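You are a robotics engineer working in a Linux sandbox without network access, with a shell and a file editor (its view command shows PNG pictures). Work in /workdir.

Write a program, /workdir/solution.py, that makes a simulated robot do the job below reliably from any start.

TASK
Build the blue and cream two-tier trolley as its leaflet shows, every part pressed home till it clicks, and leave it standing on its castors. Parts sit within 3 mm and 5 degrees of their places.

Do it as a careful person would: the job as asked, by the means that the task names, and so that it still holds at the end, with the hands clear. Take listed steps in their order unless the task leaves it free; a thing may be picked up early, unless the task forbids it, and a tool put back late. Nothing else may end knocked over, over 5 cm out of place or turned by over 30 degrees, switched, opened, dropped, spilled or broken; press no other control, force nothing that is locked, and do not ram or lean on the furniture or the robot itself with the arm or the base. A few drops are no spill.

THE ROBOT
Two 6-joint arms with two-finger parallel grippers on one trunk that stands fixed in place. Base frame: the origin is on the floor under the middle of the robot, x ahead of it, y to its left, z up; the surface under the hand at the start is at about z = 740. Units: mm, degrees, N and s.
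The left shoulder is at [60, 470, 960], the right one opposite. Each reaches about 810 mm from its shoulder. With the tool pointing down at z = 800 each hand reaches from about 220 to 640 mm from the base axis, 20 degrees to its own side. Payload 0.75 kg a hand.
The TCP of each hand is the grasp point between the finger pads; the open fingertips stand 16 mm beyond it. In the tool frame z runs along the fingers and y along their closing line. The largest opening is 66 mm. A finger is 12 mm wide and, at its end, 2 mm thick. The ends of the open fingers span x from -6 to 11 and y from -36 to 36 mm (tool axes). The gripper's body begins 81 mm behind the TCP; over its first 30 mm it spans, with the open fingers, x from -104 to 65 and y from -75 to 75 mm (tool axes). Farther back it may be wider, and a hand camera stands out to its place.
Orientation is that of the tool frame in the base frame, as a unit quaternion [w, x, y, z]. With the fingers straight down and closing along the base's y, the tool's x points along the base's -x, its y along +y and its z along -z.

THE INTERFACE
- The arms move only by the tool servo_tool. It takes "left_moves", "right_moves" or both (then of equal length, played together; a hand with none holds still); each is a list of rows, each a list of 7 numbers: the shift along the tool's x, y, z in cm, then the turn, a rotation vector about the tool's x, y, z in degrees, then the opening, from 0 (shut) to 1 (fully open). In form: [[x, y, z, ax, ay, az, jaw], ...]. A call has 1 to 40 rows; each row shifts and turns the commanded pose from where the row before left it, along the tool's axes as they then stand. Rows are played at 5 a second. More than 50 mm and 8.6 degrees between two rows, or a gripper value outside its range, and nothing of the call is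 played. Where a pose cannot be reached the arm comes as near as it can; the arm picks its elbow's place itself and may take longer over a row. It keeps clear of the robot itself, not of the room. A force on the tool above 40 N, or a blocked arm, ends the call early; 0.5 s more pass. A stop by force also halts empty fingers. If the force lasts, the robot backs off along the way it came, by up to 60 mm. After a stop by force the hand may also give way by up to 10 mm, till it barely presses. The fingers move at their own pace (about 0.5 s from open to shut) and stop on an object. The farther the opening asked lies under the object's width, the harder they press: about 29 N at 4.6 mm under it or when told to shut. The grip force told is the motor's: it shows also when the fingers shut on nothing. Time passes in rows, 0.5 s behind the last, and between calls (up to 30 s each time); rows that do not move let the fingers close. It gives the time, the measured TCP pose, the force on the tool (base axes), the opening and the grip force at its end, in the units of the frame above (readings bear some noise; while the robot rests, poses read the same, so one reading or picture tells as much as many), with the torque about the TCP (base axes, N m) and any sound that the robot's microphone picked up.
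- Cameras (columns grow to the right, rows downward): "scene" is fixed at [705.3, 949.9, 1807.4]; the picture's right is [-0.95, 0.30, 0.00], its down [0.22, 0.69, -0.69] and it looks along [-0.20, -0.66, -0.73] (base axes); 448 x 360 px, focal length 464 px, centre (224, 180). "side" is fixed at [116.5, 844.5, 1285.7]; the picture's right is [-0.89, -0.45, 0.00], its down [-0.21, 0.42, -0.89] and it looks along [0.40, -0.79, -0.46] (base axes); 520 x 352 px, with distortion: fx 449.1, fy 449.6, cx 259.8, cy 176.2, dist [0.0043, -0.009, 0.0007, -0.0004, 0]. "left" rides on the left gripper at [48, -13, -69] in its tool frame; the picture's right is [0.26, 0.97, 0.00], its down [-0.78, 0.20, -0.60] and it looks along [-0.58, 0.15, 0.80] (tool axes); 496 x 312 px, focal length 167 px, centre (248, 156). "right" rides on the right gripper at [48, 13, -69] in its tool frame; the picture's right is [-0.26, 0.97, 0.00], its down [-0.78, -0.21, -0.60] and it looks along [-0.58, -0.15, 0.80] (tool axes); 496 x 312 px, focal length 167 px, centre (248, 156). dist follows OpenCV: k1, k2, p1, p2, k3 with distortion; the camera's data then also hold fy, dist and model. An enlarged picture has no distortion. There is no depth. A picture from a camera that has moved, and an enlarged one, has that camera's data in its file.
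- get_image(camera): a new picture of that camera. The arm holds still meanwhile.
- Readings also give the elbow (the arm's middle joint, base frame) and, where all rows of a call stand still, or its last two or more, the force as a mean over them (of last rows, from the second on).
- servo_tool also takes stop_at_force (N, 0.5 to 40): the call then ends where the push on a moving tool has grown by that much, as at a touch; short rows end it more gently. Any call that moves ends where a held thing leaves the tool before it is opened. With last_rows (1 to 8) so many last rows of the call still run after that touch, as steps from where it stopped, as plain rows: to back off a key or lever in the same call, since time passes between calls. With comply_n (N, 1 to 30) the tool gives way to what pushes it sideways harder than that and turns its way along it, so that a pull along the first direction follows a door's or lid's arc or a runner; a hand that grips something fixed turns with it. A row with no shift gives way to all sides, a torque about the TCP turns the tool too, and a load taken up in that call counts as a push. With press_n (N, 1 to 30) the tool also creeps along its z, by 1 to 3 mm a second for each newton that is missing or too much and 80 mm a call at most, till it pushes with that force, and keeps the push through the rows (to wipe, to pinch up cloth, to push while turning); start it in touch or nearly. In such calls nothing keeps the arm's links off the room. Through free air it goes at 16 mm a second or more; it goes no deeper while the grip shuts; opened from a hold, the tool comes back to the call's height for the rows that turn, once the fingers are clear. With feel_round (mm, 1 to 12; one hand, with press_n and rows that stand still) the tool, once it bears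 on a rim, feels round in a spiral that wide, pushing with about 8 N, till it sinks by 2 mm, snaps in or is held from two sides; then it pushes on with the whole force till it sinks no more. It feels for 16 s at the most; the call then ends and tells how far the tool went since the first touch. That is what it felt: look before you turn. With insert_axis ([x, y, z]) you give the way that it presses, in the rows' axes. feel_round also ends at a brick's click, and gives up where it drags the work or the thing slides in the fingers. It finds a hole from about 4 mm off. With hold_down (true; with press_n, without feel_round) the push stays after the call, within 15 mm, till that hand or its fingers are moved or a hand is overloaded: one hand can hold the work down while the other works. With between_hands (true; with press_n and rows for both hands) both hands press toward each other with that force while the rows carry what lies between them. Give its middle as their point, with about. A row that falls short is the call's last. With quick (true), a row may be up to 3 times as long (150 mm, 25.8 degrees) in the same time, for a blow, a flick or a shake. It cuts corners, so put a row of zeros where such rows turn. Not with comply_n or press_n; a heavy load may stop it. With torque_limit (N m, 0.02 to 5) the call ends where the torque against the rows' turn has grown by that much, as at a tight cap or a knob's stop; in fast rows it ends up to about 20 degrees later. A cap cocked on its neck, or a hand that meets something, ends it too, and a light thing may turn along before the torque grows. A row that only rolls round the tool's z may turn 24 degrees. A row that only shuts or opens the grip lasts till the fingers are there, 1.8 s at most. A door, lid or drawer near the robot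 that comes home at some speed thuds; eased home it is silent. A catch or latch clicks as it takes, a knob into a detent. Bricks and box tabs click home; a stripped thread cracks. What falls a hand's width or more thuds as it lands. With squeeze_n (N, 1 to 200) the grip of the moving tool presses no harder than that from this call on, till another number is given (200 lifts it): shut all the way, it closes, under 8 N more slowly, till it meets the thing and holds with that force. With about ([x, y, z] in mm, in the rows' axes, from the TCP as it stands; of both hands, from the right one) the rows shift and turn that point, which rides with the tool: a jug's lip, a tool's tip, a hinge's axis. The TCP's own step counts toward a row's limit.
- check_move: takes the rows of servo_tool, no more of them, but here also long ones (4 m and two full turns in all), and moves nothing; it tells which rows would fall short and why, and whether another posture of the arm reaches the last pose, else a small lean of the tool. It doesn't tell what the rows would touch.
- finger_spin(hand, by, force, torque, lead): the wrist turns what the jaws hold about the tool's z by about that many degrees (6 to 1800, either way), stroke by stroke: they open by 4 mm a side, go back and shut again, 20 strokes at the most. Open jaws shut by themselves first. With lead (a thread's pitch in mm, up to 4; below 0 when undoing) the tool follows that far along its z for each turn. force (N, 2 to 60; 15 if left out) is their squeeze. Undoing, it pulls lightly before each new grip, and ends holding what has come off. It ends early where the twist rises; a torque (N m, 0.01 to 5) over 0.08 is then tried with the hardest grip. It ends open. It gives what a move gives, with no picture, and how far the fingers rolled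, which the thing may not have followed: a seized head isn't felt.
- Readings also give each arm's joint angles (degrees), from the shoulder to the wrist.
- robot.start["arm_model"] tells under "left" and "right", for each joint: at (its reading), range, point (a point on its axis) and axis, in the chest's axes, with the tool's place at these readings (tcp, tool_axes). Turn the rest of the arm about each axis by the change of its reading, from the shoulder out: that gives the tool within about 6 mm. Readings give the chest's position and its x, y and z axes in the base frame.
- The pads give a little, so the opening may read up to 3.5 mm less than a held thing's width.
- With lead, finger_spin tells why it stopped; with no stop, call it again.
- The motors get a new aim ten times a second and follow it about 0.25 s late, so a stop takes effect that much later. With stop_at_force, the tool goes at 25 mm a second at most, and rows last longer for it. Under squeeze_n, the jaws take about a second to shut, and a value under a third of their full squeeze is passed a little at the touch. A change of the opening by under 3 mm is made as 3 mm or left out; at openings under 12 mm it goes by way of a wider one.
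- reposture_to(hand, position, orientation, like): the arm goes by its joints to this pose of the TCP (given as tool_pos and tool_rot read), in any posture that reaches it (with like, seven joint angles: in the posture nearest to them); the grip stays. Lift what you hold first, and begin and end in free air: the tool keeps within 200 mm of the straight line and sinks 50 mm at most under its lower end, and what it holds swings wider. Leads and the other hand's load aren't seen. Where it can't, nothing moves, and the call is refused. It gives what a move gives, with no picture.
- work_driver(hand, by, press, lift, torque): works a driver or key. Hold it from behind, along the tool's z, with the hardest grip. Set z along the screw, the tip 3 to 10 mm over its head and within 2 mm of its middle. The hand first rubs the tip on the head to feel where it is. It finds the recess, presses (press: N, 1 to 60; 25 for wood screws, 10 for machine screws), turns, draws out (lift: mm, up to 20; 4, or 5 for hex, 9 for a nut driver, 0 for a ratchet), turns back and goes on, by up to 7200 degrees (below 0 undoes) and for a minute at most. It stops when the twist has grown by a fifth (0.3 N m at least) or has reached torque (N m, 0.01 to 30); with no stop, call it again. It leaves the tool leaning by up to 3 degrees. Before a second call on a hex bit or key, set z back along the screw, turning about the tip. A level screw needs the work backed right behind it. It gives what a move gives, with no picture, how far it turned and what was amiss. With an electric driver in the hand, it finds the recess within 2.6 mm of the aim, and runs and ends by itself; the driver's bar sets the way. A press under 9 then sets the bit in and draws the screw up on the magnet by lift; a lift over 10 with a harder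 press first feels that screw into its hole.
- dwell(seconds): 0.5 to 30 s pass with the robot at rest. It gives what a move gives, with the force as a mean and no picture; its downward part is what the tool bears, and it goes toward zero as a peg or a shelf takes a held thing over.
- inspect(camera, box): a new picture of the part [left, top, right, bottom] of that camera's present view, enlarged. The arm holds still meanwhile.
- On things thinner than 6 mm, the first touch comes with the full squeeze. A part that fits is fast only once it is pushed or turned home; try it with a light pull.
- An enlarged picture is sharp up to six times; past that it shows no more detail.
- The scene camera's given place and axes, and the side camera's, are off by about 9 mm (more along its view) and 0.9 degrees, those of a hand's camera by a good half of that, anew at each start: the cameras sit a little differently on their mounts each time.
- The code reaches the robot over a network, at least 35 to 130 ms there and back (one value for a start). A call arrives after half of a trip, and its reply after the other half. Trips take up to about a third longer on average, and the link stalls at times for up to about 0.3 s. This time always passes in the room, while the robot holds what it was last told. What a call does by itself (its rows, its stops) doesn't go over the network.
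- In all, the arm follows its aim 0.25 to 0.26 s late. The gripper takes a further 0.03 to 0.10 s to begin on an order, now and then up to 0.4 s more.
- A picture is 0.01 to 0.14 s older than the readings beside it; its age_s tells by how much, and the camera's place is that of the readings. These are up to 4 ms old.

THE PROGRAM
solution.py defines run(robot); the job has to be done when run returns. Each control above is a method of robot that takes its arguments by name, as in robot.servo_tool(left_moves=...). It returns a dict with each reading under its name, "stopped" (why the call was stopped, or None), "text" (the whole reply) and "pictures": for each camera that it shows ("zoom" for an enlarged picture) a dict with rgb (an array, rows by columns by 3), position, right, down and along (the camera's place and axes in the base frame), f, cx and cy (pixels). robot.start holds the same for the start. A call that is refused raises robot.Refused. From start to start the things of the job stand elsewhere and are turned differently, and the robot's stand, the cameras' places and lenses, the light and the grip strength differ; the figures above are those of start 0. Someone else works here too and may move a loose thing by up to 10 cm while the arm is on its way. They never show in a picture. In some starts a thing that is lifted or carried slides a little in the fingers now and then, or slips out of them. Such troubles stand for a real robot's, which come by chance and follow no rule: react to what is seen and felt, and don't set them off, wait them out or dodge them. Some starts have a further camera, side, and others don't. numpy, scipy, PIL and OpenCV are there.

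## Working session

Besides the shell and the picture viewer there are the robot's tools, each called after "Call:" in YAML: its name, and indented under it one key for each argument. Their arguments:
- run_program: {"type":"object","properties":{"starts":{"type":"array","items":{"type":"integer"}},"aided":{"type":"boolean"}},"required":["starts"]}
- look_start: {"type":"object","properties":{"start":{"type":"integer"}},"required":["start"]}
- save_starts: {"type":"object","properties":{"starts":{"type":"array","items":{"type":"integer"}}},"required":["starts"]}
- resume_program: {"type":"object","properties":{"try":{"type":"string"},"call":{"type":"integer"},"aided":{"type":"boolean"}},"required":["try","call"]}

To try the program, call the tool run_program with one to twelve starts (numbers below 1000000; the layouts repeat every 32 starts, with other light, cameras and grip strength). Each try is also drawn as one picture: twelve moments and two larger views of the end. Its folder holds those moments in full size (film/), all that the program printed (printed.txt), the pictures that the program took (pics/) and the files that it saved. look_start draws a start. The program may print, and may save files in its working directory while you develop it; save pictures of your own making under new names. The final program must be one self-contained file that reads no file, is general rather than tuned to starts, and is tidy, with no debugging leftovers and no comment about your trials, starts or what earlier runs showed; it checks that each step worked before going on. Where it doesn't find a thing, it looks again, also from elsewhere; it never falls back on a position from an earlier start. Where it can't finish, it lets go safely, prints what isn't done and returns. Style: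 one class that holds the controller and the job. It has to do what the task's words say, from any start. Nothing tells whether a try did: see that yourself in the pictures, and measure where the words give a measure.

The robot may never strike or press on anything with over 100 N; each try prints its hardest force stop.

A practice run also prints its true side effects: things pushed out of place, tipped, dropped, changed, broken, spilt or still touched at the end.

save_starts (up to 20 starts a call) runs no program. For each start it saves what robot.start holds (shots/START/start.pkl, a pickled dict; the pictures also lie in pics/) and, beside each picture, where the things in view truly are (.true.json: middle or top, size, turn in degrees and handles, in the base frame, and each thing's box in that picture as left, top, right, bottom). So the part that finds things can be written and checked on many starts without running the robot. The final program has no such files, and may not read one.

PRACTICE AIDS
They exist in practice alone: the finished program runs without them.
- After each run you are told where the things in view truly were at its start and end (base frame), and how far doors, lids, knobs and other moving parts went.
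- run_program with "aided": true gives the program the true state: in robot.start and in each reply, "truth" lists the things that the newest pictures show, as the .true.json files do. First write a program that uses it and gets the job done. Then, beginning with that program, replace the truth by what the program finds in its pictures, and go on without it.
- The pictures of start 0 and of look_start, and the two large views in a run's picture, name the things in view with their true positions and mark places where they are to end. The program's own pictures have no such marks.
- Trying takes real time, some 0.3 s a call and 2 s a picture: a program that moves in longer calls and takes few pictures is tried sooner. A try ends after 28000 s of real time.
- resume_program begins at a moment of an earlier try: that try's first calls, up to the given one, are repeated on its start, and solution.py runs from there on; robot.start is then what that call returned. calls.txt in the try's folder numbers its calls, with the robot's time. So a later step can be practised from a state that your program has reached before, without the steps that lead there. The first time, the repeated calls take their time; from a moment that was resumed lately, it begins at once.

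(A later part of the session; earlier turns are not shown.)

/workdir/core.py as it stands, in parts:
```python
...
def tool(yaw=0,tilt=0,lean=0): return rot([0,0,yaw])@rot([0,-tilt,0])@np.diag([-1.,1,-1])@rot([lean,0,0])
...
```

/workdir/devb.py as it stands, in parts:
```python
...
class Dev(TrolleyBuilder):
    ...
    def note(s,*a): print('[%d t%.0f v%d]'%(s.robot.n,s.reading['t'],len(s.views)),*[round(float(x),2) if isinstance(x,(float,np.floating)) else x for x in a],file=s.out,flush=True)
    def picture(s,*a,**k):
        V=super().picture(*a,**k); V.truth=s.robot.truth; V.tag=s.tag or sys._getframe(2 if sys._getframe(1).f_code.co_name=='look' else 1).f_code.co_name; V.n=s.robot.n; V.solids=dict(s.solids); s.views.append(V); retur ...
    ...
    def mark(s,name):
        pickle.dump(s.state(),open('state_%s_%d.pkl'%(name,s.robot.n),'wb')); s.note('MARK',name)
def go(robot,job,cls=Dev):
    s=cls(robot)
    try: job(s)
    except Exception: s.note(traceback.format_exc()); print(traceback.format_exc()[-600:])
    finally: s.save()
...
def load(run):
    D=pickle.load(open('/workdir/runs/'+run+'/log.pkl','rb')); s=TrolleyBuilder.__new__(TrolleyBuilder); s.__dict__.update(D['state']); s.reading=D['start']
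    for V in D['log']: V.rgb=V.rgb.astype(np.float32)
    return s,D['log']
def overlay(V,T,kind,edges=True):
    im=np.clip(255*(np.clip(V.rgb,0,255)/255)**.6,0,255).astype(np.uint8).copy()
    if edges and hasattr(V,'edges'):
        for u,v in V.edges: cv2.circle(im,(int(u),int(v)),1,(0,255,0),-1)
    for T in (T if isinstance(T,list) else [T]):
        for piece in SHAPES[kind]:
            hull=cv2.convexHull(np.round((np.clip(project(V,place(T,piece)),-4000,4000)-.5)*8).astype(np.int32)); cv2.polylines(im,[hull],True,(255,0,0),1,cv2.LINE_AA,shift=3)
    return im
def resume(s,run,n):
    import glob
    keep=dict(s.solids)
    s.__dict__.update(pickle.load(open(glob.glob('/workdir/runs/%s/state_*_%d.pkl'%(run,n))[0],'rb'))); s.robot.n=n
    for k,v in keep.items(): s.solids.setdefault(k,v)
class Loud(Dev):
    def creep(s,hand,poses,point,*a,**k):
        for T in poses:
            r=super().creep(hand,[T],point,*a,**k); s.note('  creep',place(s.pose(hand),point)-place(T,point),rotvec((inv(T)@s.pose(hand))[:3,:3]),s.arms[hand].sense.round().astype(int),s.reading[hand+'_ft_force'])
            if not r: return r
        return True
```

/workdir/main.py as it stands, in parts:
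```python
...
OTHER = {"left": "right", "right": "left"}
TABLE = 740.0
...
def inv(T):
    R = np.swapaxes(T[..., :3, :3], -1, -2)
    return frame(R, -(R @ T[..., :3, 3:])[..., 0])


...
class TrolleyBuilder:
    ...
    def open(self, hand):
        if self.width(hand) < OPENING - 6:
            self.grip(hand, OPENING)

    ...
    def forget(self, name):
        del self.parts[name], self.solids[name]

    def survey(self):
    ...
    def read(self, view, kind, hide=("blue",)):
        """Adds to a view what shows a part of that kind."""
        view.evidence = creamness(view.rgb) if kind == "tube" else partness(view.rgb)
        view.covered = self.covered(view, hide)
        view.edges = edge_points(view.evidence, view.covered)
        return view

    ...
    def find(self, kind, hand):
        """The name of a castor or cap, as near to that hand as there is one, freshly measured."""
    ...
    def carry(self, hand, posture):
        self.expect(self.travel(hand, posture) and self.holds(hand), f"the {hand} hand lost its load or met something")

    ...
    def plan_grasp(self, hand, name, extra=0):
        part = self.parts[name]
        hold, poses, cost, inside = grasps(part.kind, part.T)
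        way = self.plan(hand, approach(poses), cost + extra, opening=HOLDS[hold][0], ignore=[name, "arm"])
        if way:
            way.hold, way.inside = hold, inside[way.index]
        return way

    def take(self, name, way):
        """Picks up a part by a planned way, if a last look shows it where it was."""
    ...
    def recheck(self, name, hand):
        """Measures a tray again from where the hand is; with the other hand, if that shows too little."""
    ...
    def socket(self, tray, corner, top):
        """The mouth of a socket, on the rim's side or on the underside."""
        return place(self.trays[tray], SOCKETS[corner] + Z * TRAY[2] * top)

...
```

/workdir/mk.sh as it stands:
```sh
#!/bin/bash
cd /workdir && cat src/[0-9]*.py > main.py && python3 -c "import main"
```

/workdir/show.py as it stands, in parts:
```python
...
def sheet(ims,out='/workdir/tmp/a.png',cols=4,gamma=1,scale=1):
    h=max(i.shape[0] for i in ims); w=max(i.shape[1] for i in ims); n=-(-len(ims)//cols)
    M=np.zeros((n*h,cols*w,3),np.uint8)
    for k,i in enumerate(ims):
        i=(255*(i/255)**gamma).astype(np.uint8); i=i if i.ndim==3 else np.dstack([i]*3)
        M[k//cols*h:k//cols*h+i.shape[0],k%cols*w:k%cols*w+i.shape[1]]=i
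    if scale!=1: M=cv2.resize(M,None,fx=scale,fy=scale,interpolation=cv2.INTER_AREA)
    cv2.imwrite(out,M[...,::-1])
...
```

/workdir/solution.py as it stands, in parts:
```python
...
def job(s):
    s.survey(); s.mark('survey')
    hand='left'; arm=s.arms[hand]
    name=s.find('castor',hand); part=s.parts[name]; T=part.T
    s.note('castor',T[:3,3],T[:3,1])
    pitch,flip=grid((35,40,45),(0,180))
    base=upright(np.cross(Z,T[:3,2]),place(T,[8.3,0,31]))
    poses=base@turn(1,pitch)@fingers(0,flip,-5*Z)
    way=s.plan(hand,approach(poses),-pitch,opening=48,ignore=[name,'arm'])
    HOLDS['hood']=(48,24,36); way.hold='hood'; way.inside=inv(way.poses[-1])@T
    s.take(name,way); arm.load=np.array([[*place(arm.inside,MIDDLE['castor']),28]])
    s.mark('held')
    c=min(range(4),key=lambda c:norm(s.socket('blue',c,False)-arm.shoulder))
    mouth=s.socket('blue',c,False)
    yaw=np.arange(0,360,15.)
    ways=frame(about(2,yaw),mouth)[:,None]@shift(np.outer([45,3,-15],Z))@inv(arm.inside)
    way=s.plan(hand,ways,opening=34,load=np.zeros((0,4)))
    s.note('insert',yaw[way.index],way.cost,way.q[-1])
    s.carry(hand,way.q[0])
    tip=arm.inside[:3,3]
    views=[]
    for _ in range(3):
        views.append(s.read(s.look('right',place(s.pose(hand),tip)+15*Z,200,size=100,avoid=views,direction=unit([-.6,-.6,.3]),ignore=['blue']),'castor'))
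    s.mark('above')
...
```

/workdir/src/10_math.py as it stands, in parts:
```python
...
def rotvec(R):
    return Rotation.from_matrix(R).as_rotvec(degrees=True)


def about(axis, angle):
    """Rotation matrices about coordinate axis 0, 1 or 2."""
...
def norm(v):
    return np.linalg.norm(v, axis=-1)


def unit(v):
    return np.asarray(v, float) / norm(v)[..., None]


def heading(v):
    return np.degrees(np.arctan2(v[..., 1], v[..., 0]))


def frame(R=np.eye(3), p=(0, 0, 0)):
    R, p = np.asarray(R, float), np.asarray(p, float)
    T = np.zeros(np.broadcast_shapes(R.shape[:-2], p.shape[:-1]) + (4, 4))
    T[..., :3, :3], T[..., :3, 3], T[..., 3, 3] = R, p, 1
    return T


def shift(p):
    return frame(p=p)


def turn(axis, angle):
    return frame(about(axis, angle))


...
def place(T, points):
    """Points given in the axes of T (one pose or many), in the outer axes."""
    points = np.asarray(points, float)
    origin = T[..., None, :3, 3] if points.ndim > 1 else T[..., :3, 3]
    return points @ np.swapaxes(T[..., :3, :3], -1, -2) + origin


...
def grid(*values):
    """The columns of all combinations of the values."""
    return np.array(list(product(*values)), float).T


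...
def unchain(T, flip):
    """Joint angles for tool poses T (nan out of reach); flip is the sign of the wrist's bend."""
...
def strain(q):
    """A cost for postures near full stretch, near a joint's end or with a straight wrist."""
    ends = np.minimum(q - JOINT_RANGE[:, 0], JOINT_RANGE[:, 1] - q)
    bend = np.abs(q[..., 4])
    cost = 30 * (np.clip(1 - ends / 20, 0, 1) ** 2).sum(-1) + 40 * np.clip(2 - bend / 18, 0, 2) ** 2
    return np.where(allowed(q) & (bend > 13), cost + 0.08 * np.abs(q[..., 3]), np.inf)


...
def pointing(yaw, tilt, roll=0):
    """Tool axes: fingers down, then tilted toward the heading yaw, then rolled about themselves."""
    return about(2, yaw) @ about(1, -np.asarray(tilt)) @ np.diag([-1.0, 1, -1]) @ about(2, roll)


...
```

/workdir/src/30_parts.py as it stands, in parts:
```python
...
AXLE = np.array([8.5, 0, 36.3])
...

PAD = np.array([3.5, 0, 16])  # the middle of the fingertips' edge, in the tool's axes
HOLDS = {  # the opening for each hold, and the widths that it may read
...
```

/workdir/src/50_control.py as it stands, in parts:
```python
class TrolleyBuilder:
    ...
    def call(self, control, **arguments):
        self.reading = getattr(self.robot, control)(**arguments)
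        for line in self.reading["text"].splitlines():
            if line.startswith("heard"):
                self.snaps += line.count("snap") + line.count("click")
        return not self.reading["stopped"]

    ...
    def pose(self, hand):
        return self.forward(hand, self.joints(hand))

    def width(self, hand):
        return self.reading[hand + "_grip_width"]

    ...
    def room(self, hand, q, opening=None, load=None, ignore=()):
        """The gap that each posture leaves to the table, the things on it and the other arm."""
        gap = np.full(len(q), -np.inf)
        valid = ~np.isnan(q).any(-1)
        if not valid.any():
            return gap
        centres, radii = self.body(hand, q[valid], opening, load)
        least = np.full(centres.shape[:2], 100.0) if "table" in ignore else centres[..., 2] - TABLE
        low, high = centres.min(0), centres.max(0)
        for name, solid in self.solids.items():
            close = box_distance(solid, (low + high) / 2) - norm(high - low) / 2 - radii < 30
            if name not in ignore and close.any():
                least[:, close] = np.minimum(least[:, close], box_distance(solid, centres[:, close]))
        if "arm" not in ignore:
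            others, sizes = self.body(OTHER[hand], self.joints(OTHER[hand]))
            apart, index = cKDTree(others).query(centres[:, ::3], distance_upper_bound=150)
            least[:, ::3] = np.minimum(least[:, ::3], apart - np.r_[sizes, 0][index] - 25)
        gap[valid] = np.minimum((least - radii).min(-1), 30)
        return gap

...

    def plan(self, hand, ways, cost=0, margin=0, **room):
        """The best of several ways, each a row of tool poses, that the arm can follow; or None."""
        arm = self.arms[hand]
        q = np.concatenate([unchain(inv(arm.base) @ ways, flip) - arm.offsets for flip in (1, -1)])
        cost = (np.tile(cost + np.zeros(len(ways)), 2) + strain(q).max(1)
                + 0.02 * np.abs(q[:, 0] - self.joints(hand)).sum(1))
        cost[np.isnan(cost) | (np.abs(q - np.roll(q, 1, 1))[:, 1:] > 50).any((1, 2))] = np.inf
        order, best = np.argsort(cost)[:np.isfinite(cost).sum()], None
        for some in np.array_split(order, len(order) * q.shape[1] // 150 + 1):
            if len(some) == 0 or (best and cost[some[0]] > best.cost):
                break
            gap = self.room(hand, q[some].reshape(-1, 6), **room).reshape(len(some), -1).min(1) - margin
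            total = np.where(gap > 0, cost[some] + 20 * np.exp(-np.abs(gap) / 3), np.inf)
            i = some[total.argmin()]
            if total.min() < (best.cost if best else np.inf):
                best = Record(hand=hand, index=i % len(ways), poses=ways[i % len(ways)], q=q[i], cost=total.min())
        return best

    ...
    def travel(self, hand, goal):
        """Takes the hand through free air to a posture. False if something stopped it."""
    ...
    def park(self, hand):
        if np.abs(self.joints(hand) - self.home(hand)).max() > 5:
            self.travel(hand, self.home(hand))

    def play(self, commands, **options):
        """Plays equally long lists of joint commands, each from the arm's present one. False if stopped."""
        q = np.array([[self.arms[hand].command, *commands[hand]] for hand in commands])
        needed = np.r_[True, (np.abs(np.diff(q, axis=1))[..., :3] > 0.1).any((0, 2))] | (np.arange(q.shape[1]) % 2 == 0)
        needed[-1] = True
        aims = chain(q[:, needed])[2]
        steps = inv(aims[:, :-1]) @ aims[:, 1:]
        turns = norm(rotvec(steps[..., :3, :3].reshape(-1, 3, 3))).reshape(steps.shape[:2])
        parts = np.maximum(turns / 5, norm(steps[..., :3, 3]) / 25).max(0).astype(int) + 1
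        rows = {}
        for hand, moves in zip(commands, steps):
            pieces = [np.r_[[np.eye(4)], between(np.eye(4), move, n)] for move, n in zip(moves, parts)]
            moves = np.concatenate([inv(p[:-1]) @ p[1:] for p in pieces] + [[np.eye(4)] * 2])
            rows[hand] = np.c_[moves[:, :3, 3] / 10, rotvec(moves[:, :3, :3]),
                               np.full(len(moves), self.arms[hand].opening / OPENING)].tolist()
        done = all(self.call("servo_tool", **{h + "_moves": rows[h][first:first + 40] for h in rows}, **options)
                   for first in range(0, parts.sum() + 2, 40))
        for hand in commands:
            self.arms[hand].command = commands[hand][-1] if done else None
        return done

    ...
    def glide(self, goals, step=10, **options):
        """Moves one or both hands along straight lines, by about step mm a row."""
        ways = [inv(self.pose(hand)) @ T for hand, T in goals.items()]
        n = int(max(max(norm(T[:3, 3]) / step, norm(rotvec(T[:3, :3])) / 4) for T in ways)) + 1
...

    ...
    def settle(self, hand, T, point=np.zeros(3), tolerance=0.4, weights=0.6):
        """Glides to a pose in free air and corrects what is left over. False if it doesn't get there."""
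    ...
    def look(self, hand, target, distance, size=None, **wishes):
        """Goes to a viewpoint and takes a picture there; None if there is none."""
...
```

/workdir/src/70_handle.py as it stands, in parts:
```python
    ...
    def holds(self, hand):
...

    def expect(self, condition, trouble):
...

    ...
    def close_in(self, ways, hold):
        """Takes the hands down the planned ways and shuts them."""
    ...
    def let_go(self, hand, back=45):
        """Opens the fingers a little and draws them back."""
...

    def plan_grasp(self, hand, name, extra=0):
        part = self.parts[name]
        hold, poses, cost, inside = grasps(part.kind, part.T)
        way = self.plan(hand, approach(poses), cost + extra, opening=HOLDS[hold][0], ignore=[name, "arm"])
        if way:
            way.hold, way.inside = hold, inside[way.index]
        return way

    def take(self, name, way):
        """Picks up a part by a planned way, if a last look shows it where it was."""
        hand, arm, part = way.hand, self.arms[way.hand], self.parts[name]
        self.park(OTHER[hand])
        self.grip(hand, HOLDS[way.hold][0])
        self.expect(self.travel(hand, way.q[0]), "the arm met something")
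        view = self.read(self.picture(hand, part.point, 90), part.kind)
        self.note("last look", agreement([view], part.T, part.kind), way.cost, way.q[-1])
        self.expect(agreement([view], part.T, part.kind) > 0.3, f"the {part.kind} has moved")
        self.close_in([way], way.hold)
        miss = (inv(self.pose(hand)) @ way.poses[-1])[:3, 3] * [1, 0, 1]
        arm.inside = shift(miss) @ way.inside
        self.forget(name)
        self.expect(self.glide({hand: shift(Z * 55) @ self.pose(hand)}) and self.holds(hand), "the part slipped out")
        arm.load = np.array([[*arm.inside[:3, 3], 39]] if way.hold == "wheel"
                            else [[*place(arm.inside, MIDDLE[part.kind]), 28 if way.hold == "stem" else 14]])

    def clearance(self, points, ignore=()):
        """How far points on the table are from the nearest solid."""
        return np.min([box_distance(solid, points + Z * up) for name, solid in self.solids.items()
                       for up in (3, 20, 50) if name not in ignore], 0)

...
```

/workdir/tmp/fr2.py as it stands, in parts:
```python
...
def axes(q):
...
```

Call:
run_program:
  starts: [13]
  aided: true

```text
start 13: the program ran to its end; ended at 156 s after 131 calls; force stops 0; side effects: trolley castor3 wheel is still touched; picture: runs/033_start13/film.png
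truly, at the start (base frame, mm): blue trolley tray middle [450.0, 10.0, 757.0], turned -90.0 degrees; blue castor middle [496.0, 458.0, 749.0], turned 63.0 degrees; blue castor middle [334.0, -38.0, 752.0], turned 37.0 degrees; blue castor middle [335.0, 145.0, 749.0], turned -123.0 degrees; blue castor middle [374.0, 290.0, 749.0], turned -78.0 degrees; cream tube middle [516.0, 397.0, 762.0], turned -82.0 degrees; cream tube middle [522.0, 352.0, 762.0], turned -82.0 degrees; cream tube middle [528.0, 308.0, 762.0], turned -82.0 degrees; cream tube middle [535.0, 263.0, 762.0], turned -82.0 degrees; cream trolley tray middle [420.0, -331.0, 757.0], turned 7.0 degrees; blue end cap middle [343.0, -119.0, 749.0], turned 108.0 degrees; blue end cap middle [329.0, -165.0, 749.0], turned 62.0 degrees; blue end cap middle [560.0, -166.0, 749.0], turned 4.0 degrees; blue end cap middle [486.0, 197.0, 749.0], turned 51.0 degrees; second blue castor wheel middle [343.0, -65.0, 752.0], turned to -3.4 degrees (shut 0.0, open 360.0); second blue castor swivel middle [341.0, -59.0, 752.0], turned to -0.9 degrees (shut 0.0, open 360.0)
truly, at the end (base frame, mm): blue trolley tray middle [450.0, 10.0, 757.0], turned -90.0 degrees; blue castor middle [496.0, 458.0, 749.0], turned 63.0 degrees; blue castor middle [334.0, -38.0, 752.0], turned 37.0 degrees; blue castor middle [335.0, 145.0, 749.0], turned -123.0 degrees; blue castor middle [375.0, 290.0, 749.0], turned -78.0 degrees; cream tube middle [516.0, 397.0, 762.0], turned -82.0 degrees; cream tube middle [522.0, 352.0, 762.0], turned -82.0 degrees; cream tube middle [528.0, 308.0, 762.0], turned -82.0 degrees; cream tube middle [535.0, 263.0, 762.0], turned -82.0 degrees; cream trolley tray middle [420.0, -331.0,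 757.0], turned 7.0 degrees; blue end cap middle [343.0, -119.0, 749.0], turned 108.0 degrees; blue end cap middle [329.0, -165.0, 749.0], turned 62.0 degrees; blue end cap middle [560.0, -166.0, 749.0], turned 4.0 degrees; blue end cap middle [486.0, 197.0, 749.0], turned 51.0 degrees; fourth blue castor wheel middle [369.0, 318.0, 756.0], turned to -2.3 degrees (shut 0.0, open 360.0); fourth blue castor swivel middle [370.0, 312.0, 755.0], turned to 0.3 degrees (shut 0.0, open 360.0)
truly, parts that move: second blue castor wheel turns from 0 (shut) to 360 (open) degrees: -3.4 at the start, -3.4 to -3.4 on the way, -3.4 at the end; second blue castor swivel turns from 0 (shut) to 360 (open) degrees: -0.9 at the start, -0.9 to -0.9 on the way, -0.9 at the end; third blue castor swivel turns from 0 (shut) to 360 (open) degrees: 0.3 at the start, 0.3 to 0.3 on the way, 0.3 at the end; third blue castor wheel turns from 0 (shut) to 360 (open) degrees: -1.9 at the start, -1.9 to -1.9 on the way, -1.9 at the end; fourth blue castor wheel turns from 0 (shut) to 360 (open) degrees: -2.8 at the start, -2.8 to -2.3 on the way, -2.3 at the end; fourth blue castor swivel turns from 0 (shut) to 360 (open) degrees: 0.3 at the start, 0.3 to 0.3 on the way, 0.3 at the end; first blue castor wheel turns from 0 (shut) to 360 (open) degrees: -3.5 at the start, -3.5 to -3.5 on the way, -3.5 at the end; first blue castor swivel turns from 0 (shut) to 360 (open) degrees: 0 at the start, 0 to 0 on the way, 0 at the end
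py", line 13, in job
    s.take(name,way); arm.load=np.array([[*place(arm.inside,MIDDLE['castor']),28]])
    ~~~~~~^^^^^^^^^^
  File "/workdir/main.py", line 1282, in take
    self.close_in([way], way.hold)
    ~~~~~~~~~~~~~^^^^^^^^^^^^^^^^^
  File "/workdir/main.py", line 1256, in close_in
    self.expect(all(self.holds(way.hand) for way in ways), f"the fingers missed the {hold}")
    ~~~~~~~~~~~^^^^^^^^^^^^^^^^^^^^^^^^^^^^^^^^^^^^^^^^^^^^^^^^^^^^^^^^^^^^^^^^^^^^^^^^^^^^^
  File "/workdir/main.py", line 1243, in expect
    raise RuntimeError(trouble)
RuntimeError: the fingers missed the hood
```

```bash
cd /workdir; tail -22 runs/033_start13/notes.txt | cut -c1-200; cat show.py
```

```text
[119 t138 v36] examine castor 1037.4 0.8 [370.12 305.52 754.79] [-0.2   0.83  0.51] [-0.98 -0.19 -0.06]
[119 t138 v36] castor [375.85 279.58 744.64] [-0.98 -0.19 -0.06]
[124 t145 v37] last look 0.52 -22.83 [ -5.62  26.35 135.49  93.11 -37.35 -34.46]
[131 t156 v37] took hood [22.5]
[131 t156 v37] Traceback (most recent call last):
  File "/workdir/devb.py", line 33, in go
    try: job(s)
         ~~~^^^
  File "solution.py", line 13, in job
    s.take(name,way); arm.load=np.array([[*place(arm.inside,MIDDLE['castor']),28]])
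    ~~~~~~^^^^^^^^^^
  File "/workdir/main.py", line 1282, in take
    self.close_in([way], way.hold)
    ~~~~~~~~~~~~~^^^^^^^^^^^^^^^^^
  File "/workdir/main.py", line 1256, in close_in
    self.expect(all(self.holds(way.hand) for way in ways), f"the fingers missed the {hold}")
    ~~~~~~~~~~~^^^^^^^^^^^^^^^^^^^^^^^^^^^^^^^^^^^^^^^^^^^^^^^^^^^^^^^^^^^^^^^^^^^^^^^^^^^^^
  File "/workdir/main.py", line 1243, in expect
    raise RuntimeError(trouble)
RuntimeError: the fingers missed the hood

[131 t156 v37] real 57 s cpu 10 s
import sys,pickle,glob,numpy as np,cv2
def last(): return sorted(glob.glob('/workdir/runs/*'))[-1]
def sheet(ims,out='/workdir/tmp/a.png',cols=4,gamma=1,scale=1):
    h=max(i.shape[0] for i in ims); w=max(i.shape[1] for i in ims); n=-(-len(ims)//cols)
    M=np.zeros((n*h,cols*w,3),np.uint8)
    for k,i in enumerate(ims):
        i=(255*(i/255)**gamma).astype(np.uint8); i=i if i.ndim==3 else np.dstack([i]*3)
        M[k//cols*h:k//cols*h+i.shape[0],k%cols*w:k%cols*w+i.shape[1]]=i
    if scale!=1: M=cv2.resize(M,None,fx=scale,fy=scale,interpolation=cv2.INTER_AREA)
    cv2.imwrite(out,M[...,::-1])
if __name__=='__main__':
    L=pickle.load(open((last() if sys.argv[1]=='-' else sys.argv[1])+'/log.pkl','rb'))['log']
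    sheet([V.rgb for V in L if V.tag in sys.argv[3:]],sys.argv[2],gamma=.7)
```

```bash
cd /workdir; grep MARK runs/033_start13/notes.txt; python3 - <<'E'
s=open('solution.py').read()
s=s.replace("s.survey(); s.mark('survey')","resume(s,'033_start13',110)").replace("hand='left'","hand='right'").replace("s.look('right'","s.look('left'").replace("[-.6,-.6,.3]","[-.6,.6,.3]")
open('solution.py','w').write(s)
E
ls runs/033_start13
```

```text
[110 t127 v33] MARK survey
calls.txt
film
film.png
log.pkl
notes.txt
pics
printed.txt
solution.py
state_survey_110.pkl
```

Call:
resume_program:
  try: "033_start13"
  call: 110
  aided: true

```text
start 13: the program ran to its end; ended at 137 s after 9 calls; force stops 0; side effects: none; picture: runs/034_start13/film.png
truly, at the start (base frame, mm): blue trolley tray middle [450.0, 10.0, 757.0], turned -90.0 degrees; blue castor middle [496.0, 458.0, 749.0], turned 63.0 degrees; blue castor middle [334.0, -38.0, 752.0], turned 37.0 degrees; blue castor middle [335.0, 145.0, 749.0], turned -123.0 degrees; blue castor middle [374.0, 290.0, 749.0], turned -78.0 degrees; cream tube middle [516.0, 397.0, 762.0], turned -82.0 degrees; cream tube middle [522.0, 352.0, 762.0], turned -82.0 degrees; cream tube middle [528.0, 308.0, 762.0], turned -82.0 degrees; cream tube middle [535.0, 263.0, 762.0], turned -82.0 degrees; cream trolley tray middle [420.0, -331.0, 757.0], turned 7.0 degrees; blue end cap middle [343.0, -119.0, 749.0], turned 108.0 degrees; blue end cap middle [329.0, -165.0, 749.0], turned 62.0 degrees; blue end cap middle [560.0, -166.0, 749.0], turned 4.0 degrees; blue end cap middle [486.0, 197.0, 749.0], turned 51.0 degrees; second blue castor wheel middle [343.0, -65.0, 752.0], turned to -3.4 degrees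 (shut 0.0, open 360.0); second blue castor swivel middle [341.0, -59.0, 752.0], turned to -0.9 degrees (shut 0.0, open 360.0)
truly, at the end (base frame, mm): blue trolley tray middle [450.0, 10.0, 757.0], turned -90.0 degrees; blue castor middle [496.0, 458.0, 749.0], turned 63.0 degrees; blue castor middle [334.0, -38.0, 752.0], turned 37.0 degrees; blue castor middle [335.0, 145.0, 749.0], turned -123.0 degrees; blue castor middle [374.0, 290.0, 749.0], turned -78.0 degrees; cream tube middle [516.0, 397.0, 762.0], turned -82.0 degrees; cream tube middle [522.0, 352.0, 762.0], turned -82.0 degrees; cream tube middle [528.0, 308.0, 762.0], turned -82.0 degrees; cream tube middle [535.0, 263.0, 762.0], turned -82.0 degrees; cream trolley tray middle [420.0, -331.0, 757.0], turned 7.0 degrees; blue end cap middle [343.0, -119.0, 749.0], turned 108.0 degrees; blue end cap middle [329.0, -165.0, 749.0], turned 62.0 degrees; blue end cap middle [560.0, -166.0, 749.0], turned 4.0 degrees; blue end cap middle [486.0, 197.0, 749.0], turned 51.0 degrees; second blue castor wheel middle [343.0, -65.0, 752.0], turned to -3.4 degrees (shut 0.0, open 360.0); second blue castor swivel middle [341.0, -59.0, 752.0], turned to -0.9 degrees (shut 0.0, open 360.0)
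truly, parts that move: second blue castor wheel turns from 0 (shut) to 360 (open) degrees: -3.4 at the start, -3.4 to -3.4 on the way, -3.4 at the end; second blue castor swivel turns from 0 (shut) to 360 (open) degrees: -0.9 at the start, -0.9 to -0.9 on the way, -0.9 at the end; third blue castor swivel turns from 0 (shut) to 360 (open) degrees: 0.3 at the start, 0.3 to 0.3 on the way, 0.3 at the end; third blue castor wheel turns from 0 (shut) to 360 (open) degrees: -1.9 at the start, -1.9 to -1.9 on the way, -1.9 at the end; fourth blue castor wheel turns from 0 (shut) to 360 (open) degrees: -2.8 at the start, -2.8 to -2.8 on the way, -2.8 at the end; fourth blue castor swivel turns from 0 (shut) to 360 (open) degrees: 0.3 at the start, 0.3 to 0.3 on the way, 0.3 at the end; first blue castor wheel turns from 0 (shut) to 360 (open) degrees: -3.5 at the start, -3.5 to -3.5 on the way, -3.5 at the end; first blue castor swivel turns from 0 (shut) to 360 (open) degrees: 0 at the start, 0 to 0 on the way, 0 at the end
Traceback (most recent call last):
  File "/workdir/devb.py", line 33, in go
    try: job(s)
         ~~~^^^
  File "solution.py", line 12, in job
    HOLDS['hood']=(48,24,36); way.hold='hood'; way.inside=inv(way.poses[-1])@T
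                              ^^^^^^^^
AttributeError: 'NoneType' object has no attribute 'hold' and no __dict__ for setting new attributes
```

```bash
cd /workdir; tail -22 runs/034_start13/notes.txt | cut -c1-200
```

```text
[119 t137 v3] examine castor 1045.76 0.85 [338.73 -59.01 753.07] [ 0.6  -0.8   0.04] [ 0.09  0.02 -1.  ]
[119 t137 v3] castor [325.87 -33.65 752.31] [ 0.09  0.02 -1.  ]
[119 t137 v3] Traceback (most recent call last):
  File "/workdir/devb.py", line 33, in go
    try: job(s)
         ~~~^^^
  File "solution.py", line 12, in job
    HOLDS['hood']=(48,24,36); way.hold='hood'; way.inside=inv(way.poses[-1])@T
                              ^^^^^^^^
AttributeError: 'NoneType' object has no attribute 'hold' and no __dict__ for setting new attributes

[119 t137 v3] real 4 s cpu 1 s
```

```bash
cd /workdir; cat > solution.py <<'E'
import sys; sys.path.insert(0,'/workdir')
from devb import *
def job(s):
    resume(s,'033_start13',110)
    hand='left'; arm=s.arms[hand]
    name=s.find('cap',hand); part=s.parts[name]; T=part.T
    pitch=grid(range(-50, 51, 10), (0, 180), (0, -12, 12, -24, 24), (0, -8, 8, -16, 16))[0]
    way=s.plan_grasp(hand,name,np.where(pitch<30,np.inf,-2*pitch))
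    s.note('grasp',pitch[way.index],way.cost)
    s.take(name,way)
    s.mark('held')
    c=min(range(4),key=lambda c:norm(s.socket('blue',c,False)-arm.shoulder))
    mouth=s.socket('blue',c,False)
    yaw=np.arange(0,360,15.)
    ways=frame(about(2,yaw),mouth)[:,None]@shift(np.outer([45,4,-7],Z))@inv(arm.inside)
    way=s.plan(hand,ways,opening=20,load=np.zeros((0,4)),margin=-1)
    s.note('insert',yaw[way.index],way.cost,way.q[-1],way.poses[-1][:3,2])
    s.carry(hand,way.q[0])
    tip=arm.inside[:3,3]
    s.recheck('blue',hand)
    move=s.socket('blue',c,False)-mouth; mouth=mouth+move
    for off in ((0,0),(2.5,0),(0,2.5),(-2.5,0),(0,-2.5),(3,3)):
        T=shift(move+[*off,0])@way.poses[1]
        s.settle(hand,T,tip,.6)
        s.note('start',off,place(s.pose(hand),tip)-mouth)
        axis=s.pose(hand)[:3,:3].T@-Z
        s.call('servo_tool',**{hand+'_moves':[[0]*6+[0]]*3},press_n=10,feel_round=5,insert_axis=axis.tolist())
        arm.command=None
        s.note('end',place(s.pose(hand),tip)-mouth,rotvec(s.pose(hand)[:3,:3]@T[:3,:3].T),s.reading[hand+'_ft_force'],s.width(hand))
        s.picture(hand,mouth,60)
        if s.snaps: break
        s.glide({hand:shift([*(mouth-place(s.pose(hand),tip))[:2]*0,20])@s.pose(hand)},4)
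        s.recheck('blue',hand); move+=s.socket('blue',c,False)-mouth; mouth=s.socket('blue',c,False)
def run(robot): go(robot,job)
E
```

```text
(no output)
```

Call:
resume_program:
  try: "033_start13"
  call: 110

```text
start 13: the program ran to its end; ended at 155 s after 21 calls; force stops 0; side effects: trolley cap3 is still touched; picture: runs/035_start13/film.png
truly, at the start (base frame, mm): blue trolley tray middle [450.0, 10.0, 757.0], turned -90.0 degrees; blue castor middle [496.0, 458.0, 749.0], turned 63.0 degrees; blue castor middle [334.0, -38.0, 752.0], turned 37.0 degrees; blue castor middle [335.0, 145.0, 749.0], turned -123.0 degrees; blue castor middle [374.0, 290.0, 749.0], turned -78.0 degrees; cream tube middle [516.0, 397.0, 762.0], turned -82.0 degrees; cream tube middle [522.0, 352.0, 762.0], turned -82.0 degrees; cream tube middle [528.0, 308.0, 762.0], turned -82.0 degrees; cream tube middle [535.0, 263.0, 762.0], turned -82.0 degrees; cream trolley tray middle [420.0, -331.0, 757.0], turned 7.0 degrees; blue end cap middle [343.0, -119.0, 749.0], turned 108.0 degrees; blue end cap middle [329.0, -165.0, 749.0], turned 62.0 degrees; blue end cap middle [560.0, -166.0, 749.0], turned 4.0 degrees; blue end cap middle [486.0, 197.0, 749.0], turned 51.0 degrees; second blue castor wheel middle [343.0, -65.0, 752.0], turned to -3.4 degrees (shut 0.0, open 360.0); second blue castor swivel middle [341.0, -59.0, 752.0], turned to -0.9 degrees (shut 0.0, open 360.0)
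truly, at the end (base frame, mm): blue trolley tray middle [450.0, 10.0, 757.0], turned -90.0 degrees; blue castor middle [496.0, 458.0, 749.0], turned 63.0 degrees; blue castor middle [334.0, -38.0, 752.0], turned 37.0 degrees; blue castor middle [335.0, 145.0, 749.0], turned -123.0 degrees; blue castor middle [374.0, 290.0, 749.0], turned -78.0 degrees; cream tube middle [516.0, 397.0, 762.0], turned -82.0 degrees; cream tube middle [522.0, 352.0, 762.0], turned -82.0 degrees; cream tube middle [528.0, 308.0, 762.0], turned -82.0 degrees; cream tube middle [535.0, 263.0, 762.0], turned -82.0 degrees; cream trolley tray middle [420.0, -331.0, 757.0], turned 7.0 degrees; blue end cap middle [343.0, -119.0, 749.0], turned 108.0 degrees; blue end cap middle [329.0, -165.0, 749.0], turned 62.0 degrees; blue end cap middle [560.0, -166.0, 749.0], turned 4.0 degrees; blue end cap middle [487.0, 201.0, 749.0], turned -24.0 degrees; third blue castor wheel middle [351.0, 169.0, 756.0], turned to -1.9 degrees (shut 0.0, open 360.0); third blue castor swivel middle [347.0, 164.0, 755.0], turned to 0.3 degrees (shut 0.0, open 360.0)
truly, parts that move: second blue castor wheel turns from 0 (shut) to 360 (open) degrees: -3.4 at the start, -3.4 to -3.4 on the way, -3.4 at the end; second blue castor swivel turns from 0 (shut) to 360 (open) degrees: -0.9 at the start, -0.9 to -0.9 on the way, -0.9 at the end; fourth blue castor wheel turns from 0 (shut) to 360 (open) degrees: -2.8 at the start, -2.8 to -2.8 on the way, -2.8 at the end; fourth blue castor swivel turns from 0 (shut) to 360 (open) degrees: 0.3 at the start, 0.3 to 0.3 on the way, 0.3 at the end; third blue castor wheel turns from 0 (shut) to 360 (open) degrees: -1.9 at the start, -1.9 to -1.9 on the way, -1.9 at the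 end; third blue castor swivel turns from 0 (shut) to 360 (open) degrees: 0.3 at the start, 0.3 to 0.3 on the way, 0.3 at the end
line 33, in go
    try: job(s)
         ~~~^^^
  File "solution.py", line 10, in job
    s.take(name,way)
    ~~~~~~^^^^^^^^^^
  File "/workdir/main.py", line 1282, in take
    self.close_in([way], way.hold)
    ~~~~~~~~~~~~~^^^^^^^^^^^^^^^^^
  File "/workdir/main.py", line 1256, in close_in
    self.expect(all(self.holds(way.hand) for way in ways), f"the fingers missed the {hold}")
    ~~~~~~~~~~~^^^^^^^^^^^^^^^^^^^^^^^^^^^^^^^^^^^^^^^^^^^^^^^^^^^^^^^^^^^^^^^^^^^^^^^^^^^^^
  File "/workdir/main.py", line 1243, in expect
    raise RuntimeError(trouble)
RuntimeError: the fingers missed the cap
```

```bash
cd /workdir; tail -42 runs/035_start13/notes.txt | cut -c1-330
```

```text
[119 t137 v3] examine cap 319.92 0.78 [483.45 190.98 749.46] [-0.63 -0.78  0.02] [ 0.77 -0.62  0.15]
[119 t137 v3] grasp 30.0 17.91
[124 t144 v4] last look 0.76 17.91 [ -44.69   52.06   70.75   31.18   70.19 -142.13]
[131 t155 v4] took cap [0.0]
[131 t155 v4] Traceback (most recent call last):
  File "/workdir/devb.py", line 33, in go
    try: job(s)
         ~~~^^^
  File "solution.py", line 10, in job
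    s.take(name,way)
    ~~~~~~^^^^^^^^^^
  File "/workdir/main.py", line 1282, in take
    self.close_in([way], way.hold)
    ~~~~~~~~~~~~~^^^^^^^^^^^^^^^^^
  File "/workdir/main.py", line 1256, in close_in
    self.expect(all(self.holds(way.hand) for way in ways), f"the fingers missed the {hold}")
    ~~~~~~~~~~~^^^^^^^^^^^^^^^^^^^^^^^^^^^^^^^^^^^^^^^^^^^^^^^^^^^^^^^^^^^^^^^^^^^^^^^^^^^^^
  File "/workdir/main.py", line 1243, in expect
    raise RuntimeError(trouble)
RuntimeError: the fingers missed the cap

[131 t155 v4] real 10 s cpu 1 s
```

```bash
cd /workdir; cat > tmp/v.py <<'E'
import sys; sys.path.insert(0,'/workdir')
from devb import *; from show import sheet
s,L=load('035_start13')
T=[p for p in s.parts.values() if p.kind=='cap' and p.T is not None][0].T
print(T)
sheet([overlay(V,T,'cap') for V in L],cols=2)
E
python3 tmp/v.py; ls runs/035_start13/film | tail -4
```

```text
[[  0.1    0.77  -0.63 492.26]
 [ -0.11  -0.62  -0.78 201.86]
 [ -0.99   0.15   0.02 749.14]
 [  0.     0.     0.     1.  ]]
08_149s.png
09_149s.png
10_155s.png
11_155s.png
```

View /workdir/tmp/a.png

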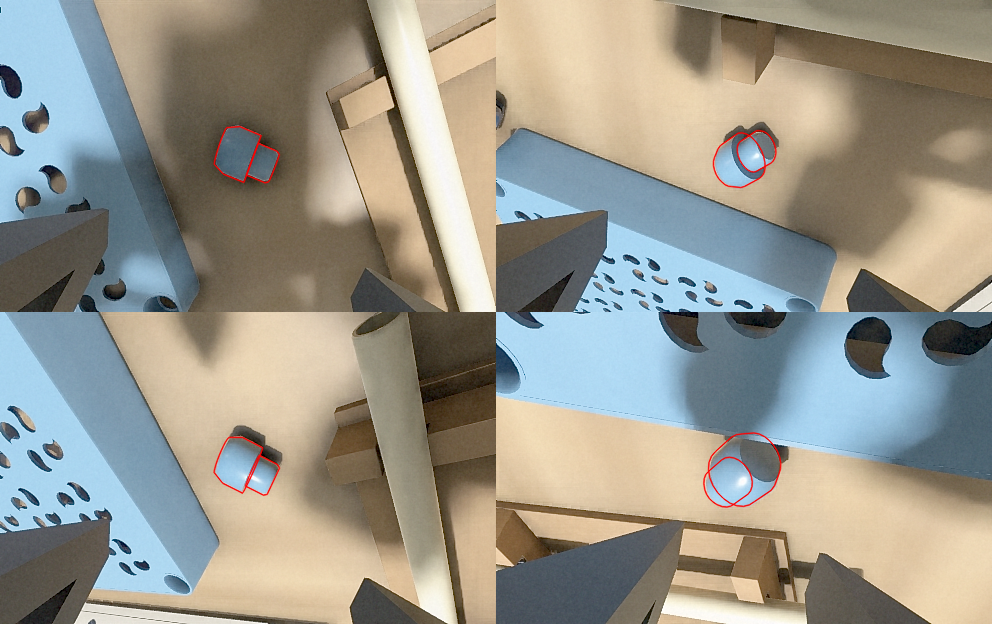

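```bash
cd /workdir; cp -r src tmp/src_031; python3 - <<'E'
import re
p='src/30_parts.py'; s=open(p).read()
a=s.index('PAD = np.array'); 
s=s[:a]+'''
# ---------------------------------------------------------------- ways to hold things

PAD = np.array([3.5, 0, 16])  # the middle of the fingertips' edge, in the tool's axes
HOLDS = {  # the opening for each hold, and the widths that it may read
    "wheel": (36, 19.5, 25), "stem": (24, 9, 16), "hood": (50, 26, 34), "cap": (27, 14.5, 19.5), "tube": (26, 9, 14),
    "wall": (24, 0.7, 5)}
SEAT = {"castor": 15, "cap": 9, "tube": 19}


def upright(across, origin):
    """The frame with z up whose y lies along a level direction."""
    return frame(about(2, heading(across) - 90), origin)


def fingers(pitch, flip, tips):
    """The tool pitched about y, with the middle of its fingertips at a point."""
    return frame(about(1, pitch) @ pointing(flip, 0), tips) @ shift(-PAD)


def slope(T):
    return np.degrees(np.arcsin(T[2, 2]))


def grasps(hold, T):
    """Tool poses that take a lying castor or cap by a hold, their costs, and the part's pose in the tool.

    A castor that is held by its wheel swings freely; its pose is then that of its axle, with z along the tool.
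    """
    if hold == "wheel":
        pitch, flip, yaw, roll = grid(range(-50, 51, 10), (0, 180), (0, -12, 12, -24, 24), (0, -8, 8, -16, 16))
        grip = fingers(0, flip, -10 * Z)
        poses = upright(T[:3, 1], place(T, AXLE)) @ turn(2, yaw) @ turn(0, roll) @ turn(1, pitch) @ grip
        return poses, np.abs(yaw) + 1.5 * np.abs(roll) + pitch ** 2 / 80, inv(grip)
    pitch, flip, yaw, roll = grid(range(-45, 51, 5), (0, 180), (0, -6, 6), (0, -6, 6))
    lean, tilt = np.radians(pitch + slope(T)), np.radians(pitch)
    if hold == "stem":
        along = 13.5 - 6.5 / np.cos(lean) - 4.8 * np.maximum(np.tan(lean), 0)
        cost = np.where(np.abs(pitch + slope(T) + 5) < 21, (pitch + slope(T)) ** 2 / 20, np.inf)
    else:
        along, cost = 10 + 6 * np.cos(tilt), 0 * pitch
    points = place(T, np.outer(along, Z))
    depth = np.minimum(points[:, 2] - TABLE - 1.2 - 6 * np.abs(np.sin(tilt)) - np.abs(roll) / 4, 6)
    sideways = -depth * np.tan(tilt) * (hold == "stem")
    grip = fingers(pitch, flip, np.c_[sideways, 0 * depth, -depth])
    poses = upright(np.cross(Z, T[:3, 2]), points) @ turn(2, yaw) @ turn(0, roll) @ grip
    cost = cost + 2 * np.abs(yaw) + 2 * np.abs(roll) + np.where(depth < 1.5, np.inf, 0)
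    return poses, cost, inv(grip) @ turn(1, 90 - slope(T)) @ shift(-np.outer(along, Z))


def approach(poses, back=(55, 20, 0)):
    """Ways that lead along the tool to the poses."""
    return poses[..., None, :, :] @ shift(-np.outer(back, Z))

'''
open(p,'w').write(s)

p='src/50_control.py'; s=open(p).read()
s=s.replace('''else centres[..., 2] - TABLE
''','''else centres[..., 2] - TABLE + 3
''')
s=s.replace('''    def plan(self, hand, ways''','''    def effort(self, hand, ways):
        """The strain of following each way, a row of tool poses, with the better bend of the wrist."""
        arm = self.arms[hand]
        return np.min([strain(unchain(inv(arm.base) @ ways, flip) - arm.offsets).max(-1) for flip in (1, -1)], 0)

    def plan(self, hand, ways''')
open(p,'w').write(s)

p='src/70_handle.py'; s=open(p).read()
a=s.index('    def plan_grasp'); b=s.index('    def take(')
s=s[:a]+'''    def plan_grasp(self, hand, name, hold, extra=0):
        poses, cost, inside = grasps(hold, self.parts[name].T)
        way = self.plan(hand, approach(poses), cost + extra, opening=HOLDS[hold][0], ignore=[name, "arm"])
        if way:
            way.hold, way.inside = hold, inside[way.index]
        return way

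    def note_grip(self, way):
        """Notes how the part lies in the fingers, which have centred it between them."""
        arm, miss = self.arms[way.hand], inv(self.pose(way.hand)) @ way.poses[-1]
        arm.inside = frame(about(1, rotvec(miss[:3, :3])[1]), miss[:3, 3] * [1, 0, 1]) @ way.inside

    def load_spheres(self, hand):
        arm = self.arms[hand]
        spheres = {"wheel": [[0, 0, 0, 39]], "stem": [[5, 0, 28, 28]], "hood": [[5, 0, 28, 28]], "cap": [[0, 0, 12, 14]],
                   "tube": [[0, 0, z, 11] for z in range(6, 180, 14)]}[arm.hold]
        arm.load = np.c_[place(arm.inside, np.array(spheres)[:, :3]), np.array(spheres)[:, 3]]

'''+s[b:]
a=s.index('        miss = (inv(self.pose(hand)) @ way.poses[-1])'); b=s.index('    def clearance')
s=s[:a]+'''        self.note_grip(way)
        self.forget(name)
        self.expect(self.glide({hand: shift(Z * 55) @ self.pose(hand)}) and self.holds(hand), "the part slipped out")
        self.load_spheres(hand)

    def hand_over(self, giver, hold, grips, turns):
        """Passes a part to the other hand. The grips are tool poses in the part's axes; turns, the part's axes."""
        taker, arm = OTHER[giver], self.arms[giver]
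        x, y, index = grid((330, 380, 430), (-80, 0, 80), range(len(turns)))
        meetings = frame(turns[index.astype(int)], np.c_[x, y, 0 * x + TABLE + 170])
        cost = self.effort(taker, approach(meetings[:, None] @ grips, (90, 0))).min(1) + np.abs(y) / 20
        self.park(taker)
        way = self.plan(giver, meetings[:, None] @ inv(arm.inside), cost, margin=15, ignore=["arm"])
        self.expect(way, "the hands can't meet")
        self.note("meet", meetings[way.index][:3, 3], meetings[way.index][:3, 2], way.cost, way.q[-1])
        self.carry(giver, way.q[0])
        self.grip(taker, HOLDS[hold][0])
        way = self.plan(taker, approach(self.pose(giver) @ arm.inside @ grips, (90, 0)), ignore=["arm"])
        self.expect(way and self.travel(taker, way.q[0]), "the hands can't meet")
        self.note("taker", way.cost, way.q[-1])
        way.inside = inv(grips[way.index])
        self.settle(taker, self.pose(giver) @ arm.inside @ grips[way.index] @ shift(-Z * 30), PAD, 1.5)
        way.poses[-1] = self.pose(giver) @ arm.inside @ grips[way.index]
        self.close_in([way], hold)
        way.poses[-1] = self.pose(giver) @ arm.inside @ grips[way.index]
        self.note("handed", (inv(self.pose(taker)) @ way.poses[-1])[:3, 3], rotvec((inv(self.pose(taker)) @ way.poses[-1])[:3, :3]))
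        self.note_grip(way)
        self.let_go(giver, 80)
        self.load_spheres(taker)
        self.expect(self.holds(taker), "the part slipped out")

'''+s[b:]
open(p,'w').write(s)
E
./mk.sh; cat > solution.py <<'E'
import sys; sys.path.insert(0,'/workdir')
from devb import *
def trials(s,hand,kind,offs,force):
    arm=s.arms[hand]
    c=min(range(4),key=lambda c:norm(s.socket('blue',c,False)-arm.shoulder))
    mouth=s.socket('blue',c,False)
    yaw=np.arange(0,360,15.)
    ways=frame(about(2,yaw),mouth)[:,None]@shift(np.outer([45,4,-7],Z))@inv(arm.inside)
    way=s.plan(hand,ways,opening=20,load=np.zeros((0,4)),margin=-1)
    s.note('insert',yaw[way.index],way.cost,way.q[-1],way.poses[-1][:3,2])
    s.carry(hand,way.q[0])
    tip=arm.inside[:3,3]
    s.recheck('blue',hand)
    move=s.socket('blue',c,False)-mouth; mouth=mouth+move
    for off in offs:
        T=shift(move+[*off,0])@way.poses[1]
        s.settle(hand,T,tip,.6)
        s.note('start',off,place(s.pose(hand),tip)-mouth)
        axis=s.pose(hand)[:3,:3].T@-Z
        s.call('servo_tool',**{hand+'_moves':[[0]*6+[0]]*3},press_n=force,feel_round=5,insert_axis=axis.tolist())
        arm.command=None
        s.note('end',place(s.pose(hand),tip)-mouth,rotvec(s.pose(hand)[:3,:3]@T[:3,:3].T),s.reading[hand+'_ft_force'],s.width(hand))
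        s.picture(hand,mouth,60)
        if s.snaps: break
        s.glide({hand:shift([0,0,30])@s.pose(hand)},4)
        s.recheck('blue',hand); move+=s.socket('blue',c,False)-mouth; mouth=s.socket('blue',c,False)
def job(s):
    resume(s,'033_start13',110)
    hand='left'; arm=s.arms[hand]
    name=s.find('castor',hand)
    way=s.plan_grasp(hand,name,'stem')
    s.take(name,way)
    yaw,tilt=grid(range(-150,-29,15),(45,59))
    s.hand_over(hand,'hood',turn(2,np.array([90,-90.]))@fingers(0,0,Z*23)@np.eye(4) if 0 else shift([8.3,0,0])@turn(2,np.array([90,-90.]))@fingers(0,0,Z*23),about(2,yaw)@about(1,tilt))
    s.mark('handed')
    views=[]
    for d in ([0,1,.5],[-1,.5,.5]):
        s.look('left',place(s.pose('right')@s.arms['right'].inside,Z*20),170,size=100,direction=unit(d))
    s.park('left')
    trials(s,'right','castor',((2.5,0),(0,2.5),(-2.5,0),(0,-2.5),(3,3)),9)
def run(robot): go(robot,job)
E
```

```text
(no output)
```

Call:
resume_program:
  try: "033_start13"
  call: 110
  aided: true

```text
start 13: the program ran to its end; ended at 211 s after 50 calls; force stops 0; side effects: trolley castor3 swivel is still touched; picture: runs/036_start13/film.png
truly, at the start (base frame, mm): blue trolley tray middle [450.0, 10.0, 757.0], turned -90.0 degrees; blue castor middle [496.0, 458.0, 749.0], turned 63.0 degrees; blue castor middle [334.0, -38.0, 752.0], turned 37.0 degrees; blue castor middle [335.0, 145.0, 749.0], turned -123.0 degrees; blue castor middle [374.0, 290.0, 749.0], turned -78.0 degrees; cream tube middle [516.0, 397.0, 762.0], turned -82.0 degrees; cream tube middle [522.0, 352.0, 762.0], turned -82.0 degrees; cream tube middle [528.0, 308.0, 762.0], turned -82.0 degrees; cream tube middle [535.0, 263.0, 762.0], turned -82.0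 degrees; cream trolley tray middle [420.0, -331.0, 757.0], turned 7.0 degrees; blue end cap middle [343.0, -119.0, 749.0], turned 108.0 degrees; blue end cap middle [329.0, -165.0, 749.0], turned 62.0 degrees; blue end cap middle [560.0, -166.0, 749.0], turned 4.0 degrees; blue end cap middle [486.0, 197.0, 749.0], turned 51.0 degrees; second blue castor wheel middle [343.0, -65.0, 752.0], turned to -3.4 degrees (shut 0.0, open 360.0); second blue castor swivel middle [341.0, -59.0, 752.0], turned to -0.9 degrees (shut 0.0, open 360.0)
truly, at the end (base frame, mm): blue trolley tray middle [445.0, 12.0, 760.0], turned -90.0 degrees; blue castor middle [496.0, 458.0, 749.0], turned 63.0 degrees; blue castor middle [333.0, -37.0, 752.0], turned 33.0 degrees; blue castor middle [335.0, 145.0, 749.0], turned -123.0 degrees; blue castor middle [365.0, -128.0, 768.0], turned 173.0 degrees; cream tube middle [516.0, 397.0, 762.0], turned -82.0 degrees; cream tube middle [522.0, 352.0, 762.0], turned -82.0 degrees; cream tube middle [528.0, 308.0, 762.0], turned -82.0 degrees; cream tube middle [535.0, 263.0, 762.0], turned -82.0 degrees; cream trolley tray middle [420.0, -331.0, 757.0], turned 7.0 degrees; blue end cap middle [338.0, -107.0, 749.0], turned -71.0 degrees; blue end cap middle [329.0, -165.0, 749.0], turned 62.0 degrees; blue end cap middle [560.0, -166.0, 749.0], turned 4.0 degrees; blue end cap middle [486.0, 197.0, 749.0], turned 51.0 degrees; fourth blue castor wheel middle [373.0, -131.0, 796.0], turned to -2.1 degrees (shut 0.0, open 360.0); fourth blue castor swivel middle [371.0, -130.0, 790.0], turned to -7.6 degrees (shut 0.0, open 360.0)
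truly, parts that move: second blue castor wheel turns from 0 (shut) to 360 (open) degrees: -3.4 at the start, -3.4 to -3.4 on the way, -3.4 at the end; second blue castor swivel turns from 0 (shut) to 360 (open) degrees: -0.9 at the start, -0.9 to -0.9 on the way, -0.9 at the end; fourth blue castor wheel turns from 0 (shut) to 360 (open) degrees: -2.8 at the start, -2.8 to -2.1 on the way, -2.1 at the end; fourth blue castor swivel turns from 0 (shut) to 360 (open) degrees: 0.3 at the start, -7.6 to 3.8 on the way, -7.6 at the end
```

```bash
cd /workdir; tail -42 runs/036_start13/notes.txt | cut -c1-330
```

```text
[119 t136 v3] examine castor 1025.75 0.8 [370.19 305.53 754.51] [-0.2   0.83  0.52] [-0.98 -0.21 -0.04]
[123 t141 v4] last look 0.88 10.47 [-39.87  40.79  96.09  17.98  69.26  20.19]
[128 t149 v4] took stem [10.7]
[129 t152 v4] meet [330.   0. 910.] [ 0.61 -0.61  0.52] 10.16 [-62.98  22.11  91.7   14.35  38.52 146.77]
[132 t158 v4] taker 9.3 [ 37.58  43.82  67.34  59.9   84.19 -29.33]
[138 t168 v4] took hood [29.6]
[138 t168 v4] handed [ 0.35  0.87 -0.91] [ 1.67  0.47 -0.09]
[140 t172 v4] MARK handed
[148 t183 v6] insert 345.0 2.92 [ 46.83  33.71  91.01   1.88  53.48 -35.86] [ 0.    0.01 -1.  ]
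[151 t186 v7] recheck blue (84, np.float64(8.278244729092847)) 1.56
[157 t195 v7] start (2.5, 0) [2.35 0.34 4.8 ]
[158 t195 v7] STOPPED servo_tool stopped in row 3 (right hand): it sank and bears again, or is held from two sides; the commanded pose is now the measured one
[158 t195 v7] TEXT ['the right tool went since the first touch: [-10.2, -0.5, -15.2]', 'heard: snap', 'stopped in row 3 (right hand): it sank and bears again, or is held from two sides; the commanded pose is now the measured one']
[158 t210 v7] end [ -4.41   3.71 -17.22] [ 1.56 -1.14 -0.11] [4.0, 3.5, 2.3] 29.0
[160 t211 v8] real 38 s cpu 1 s
```

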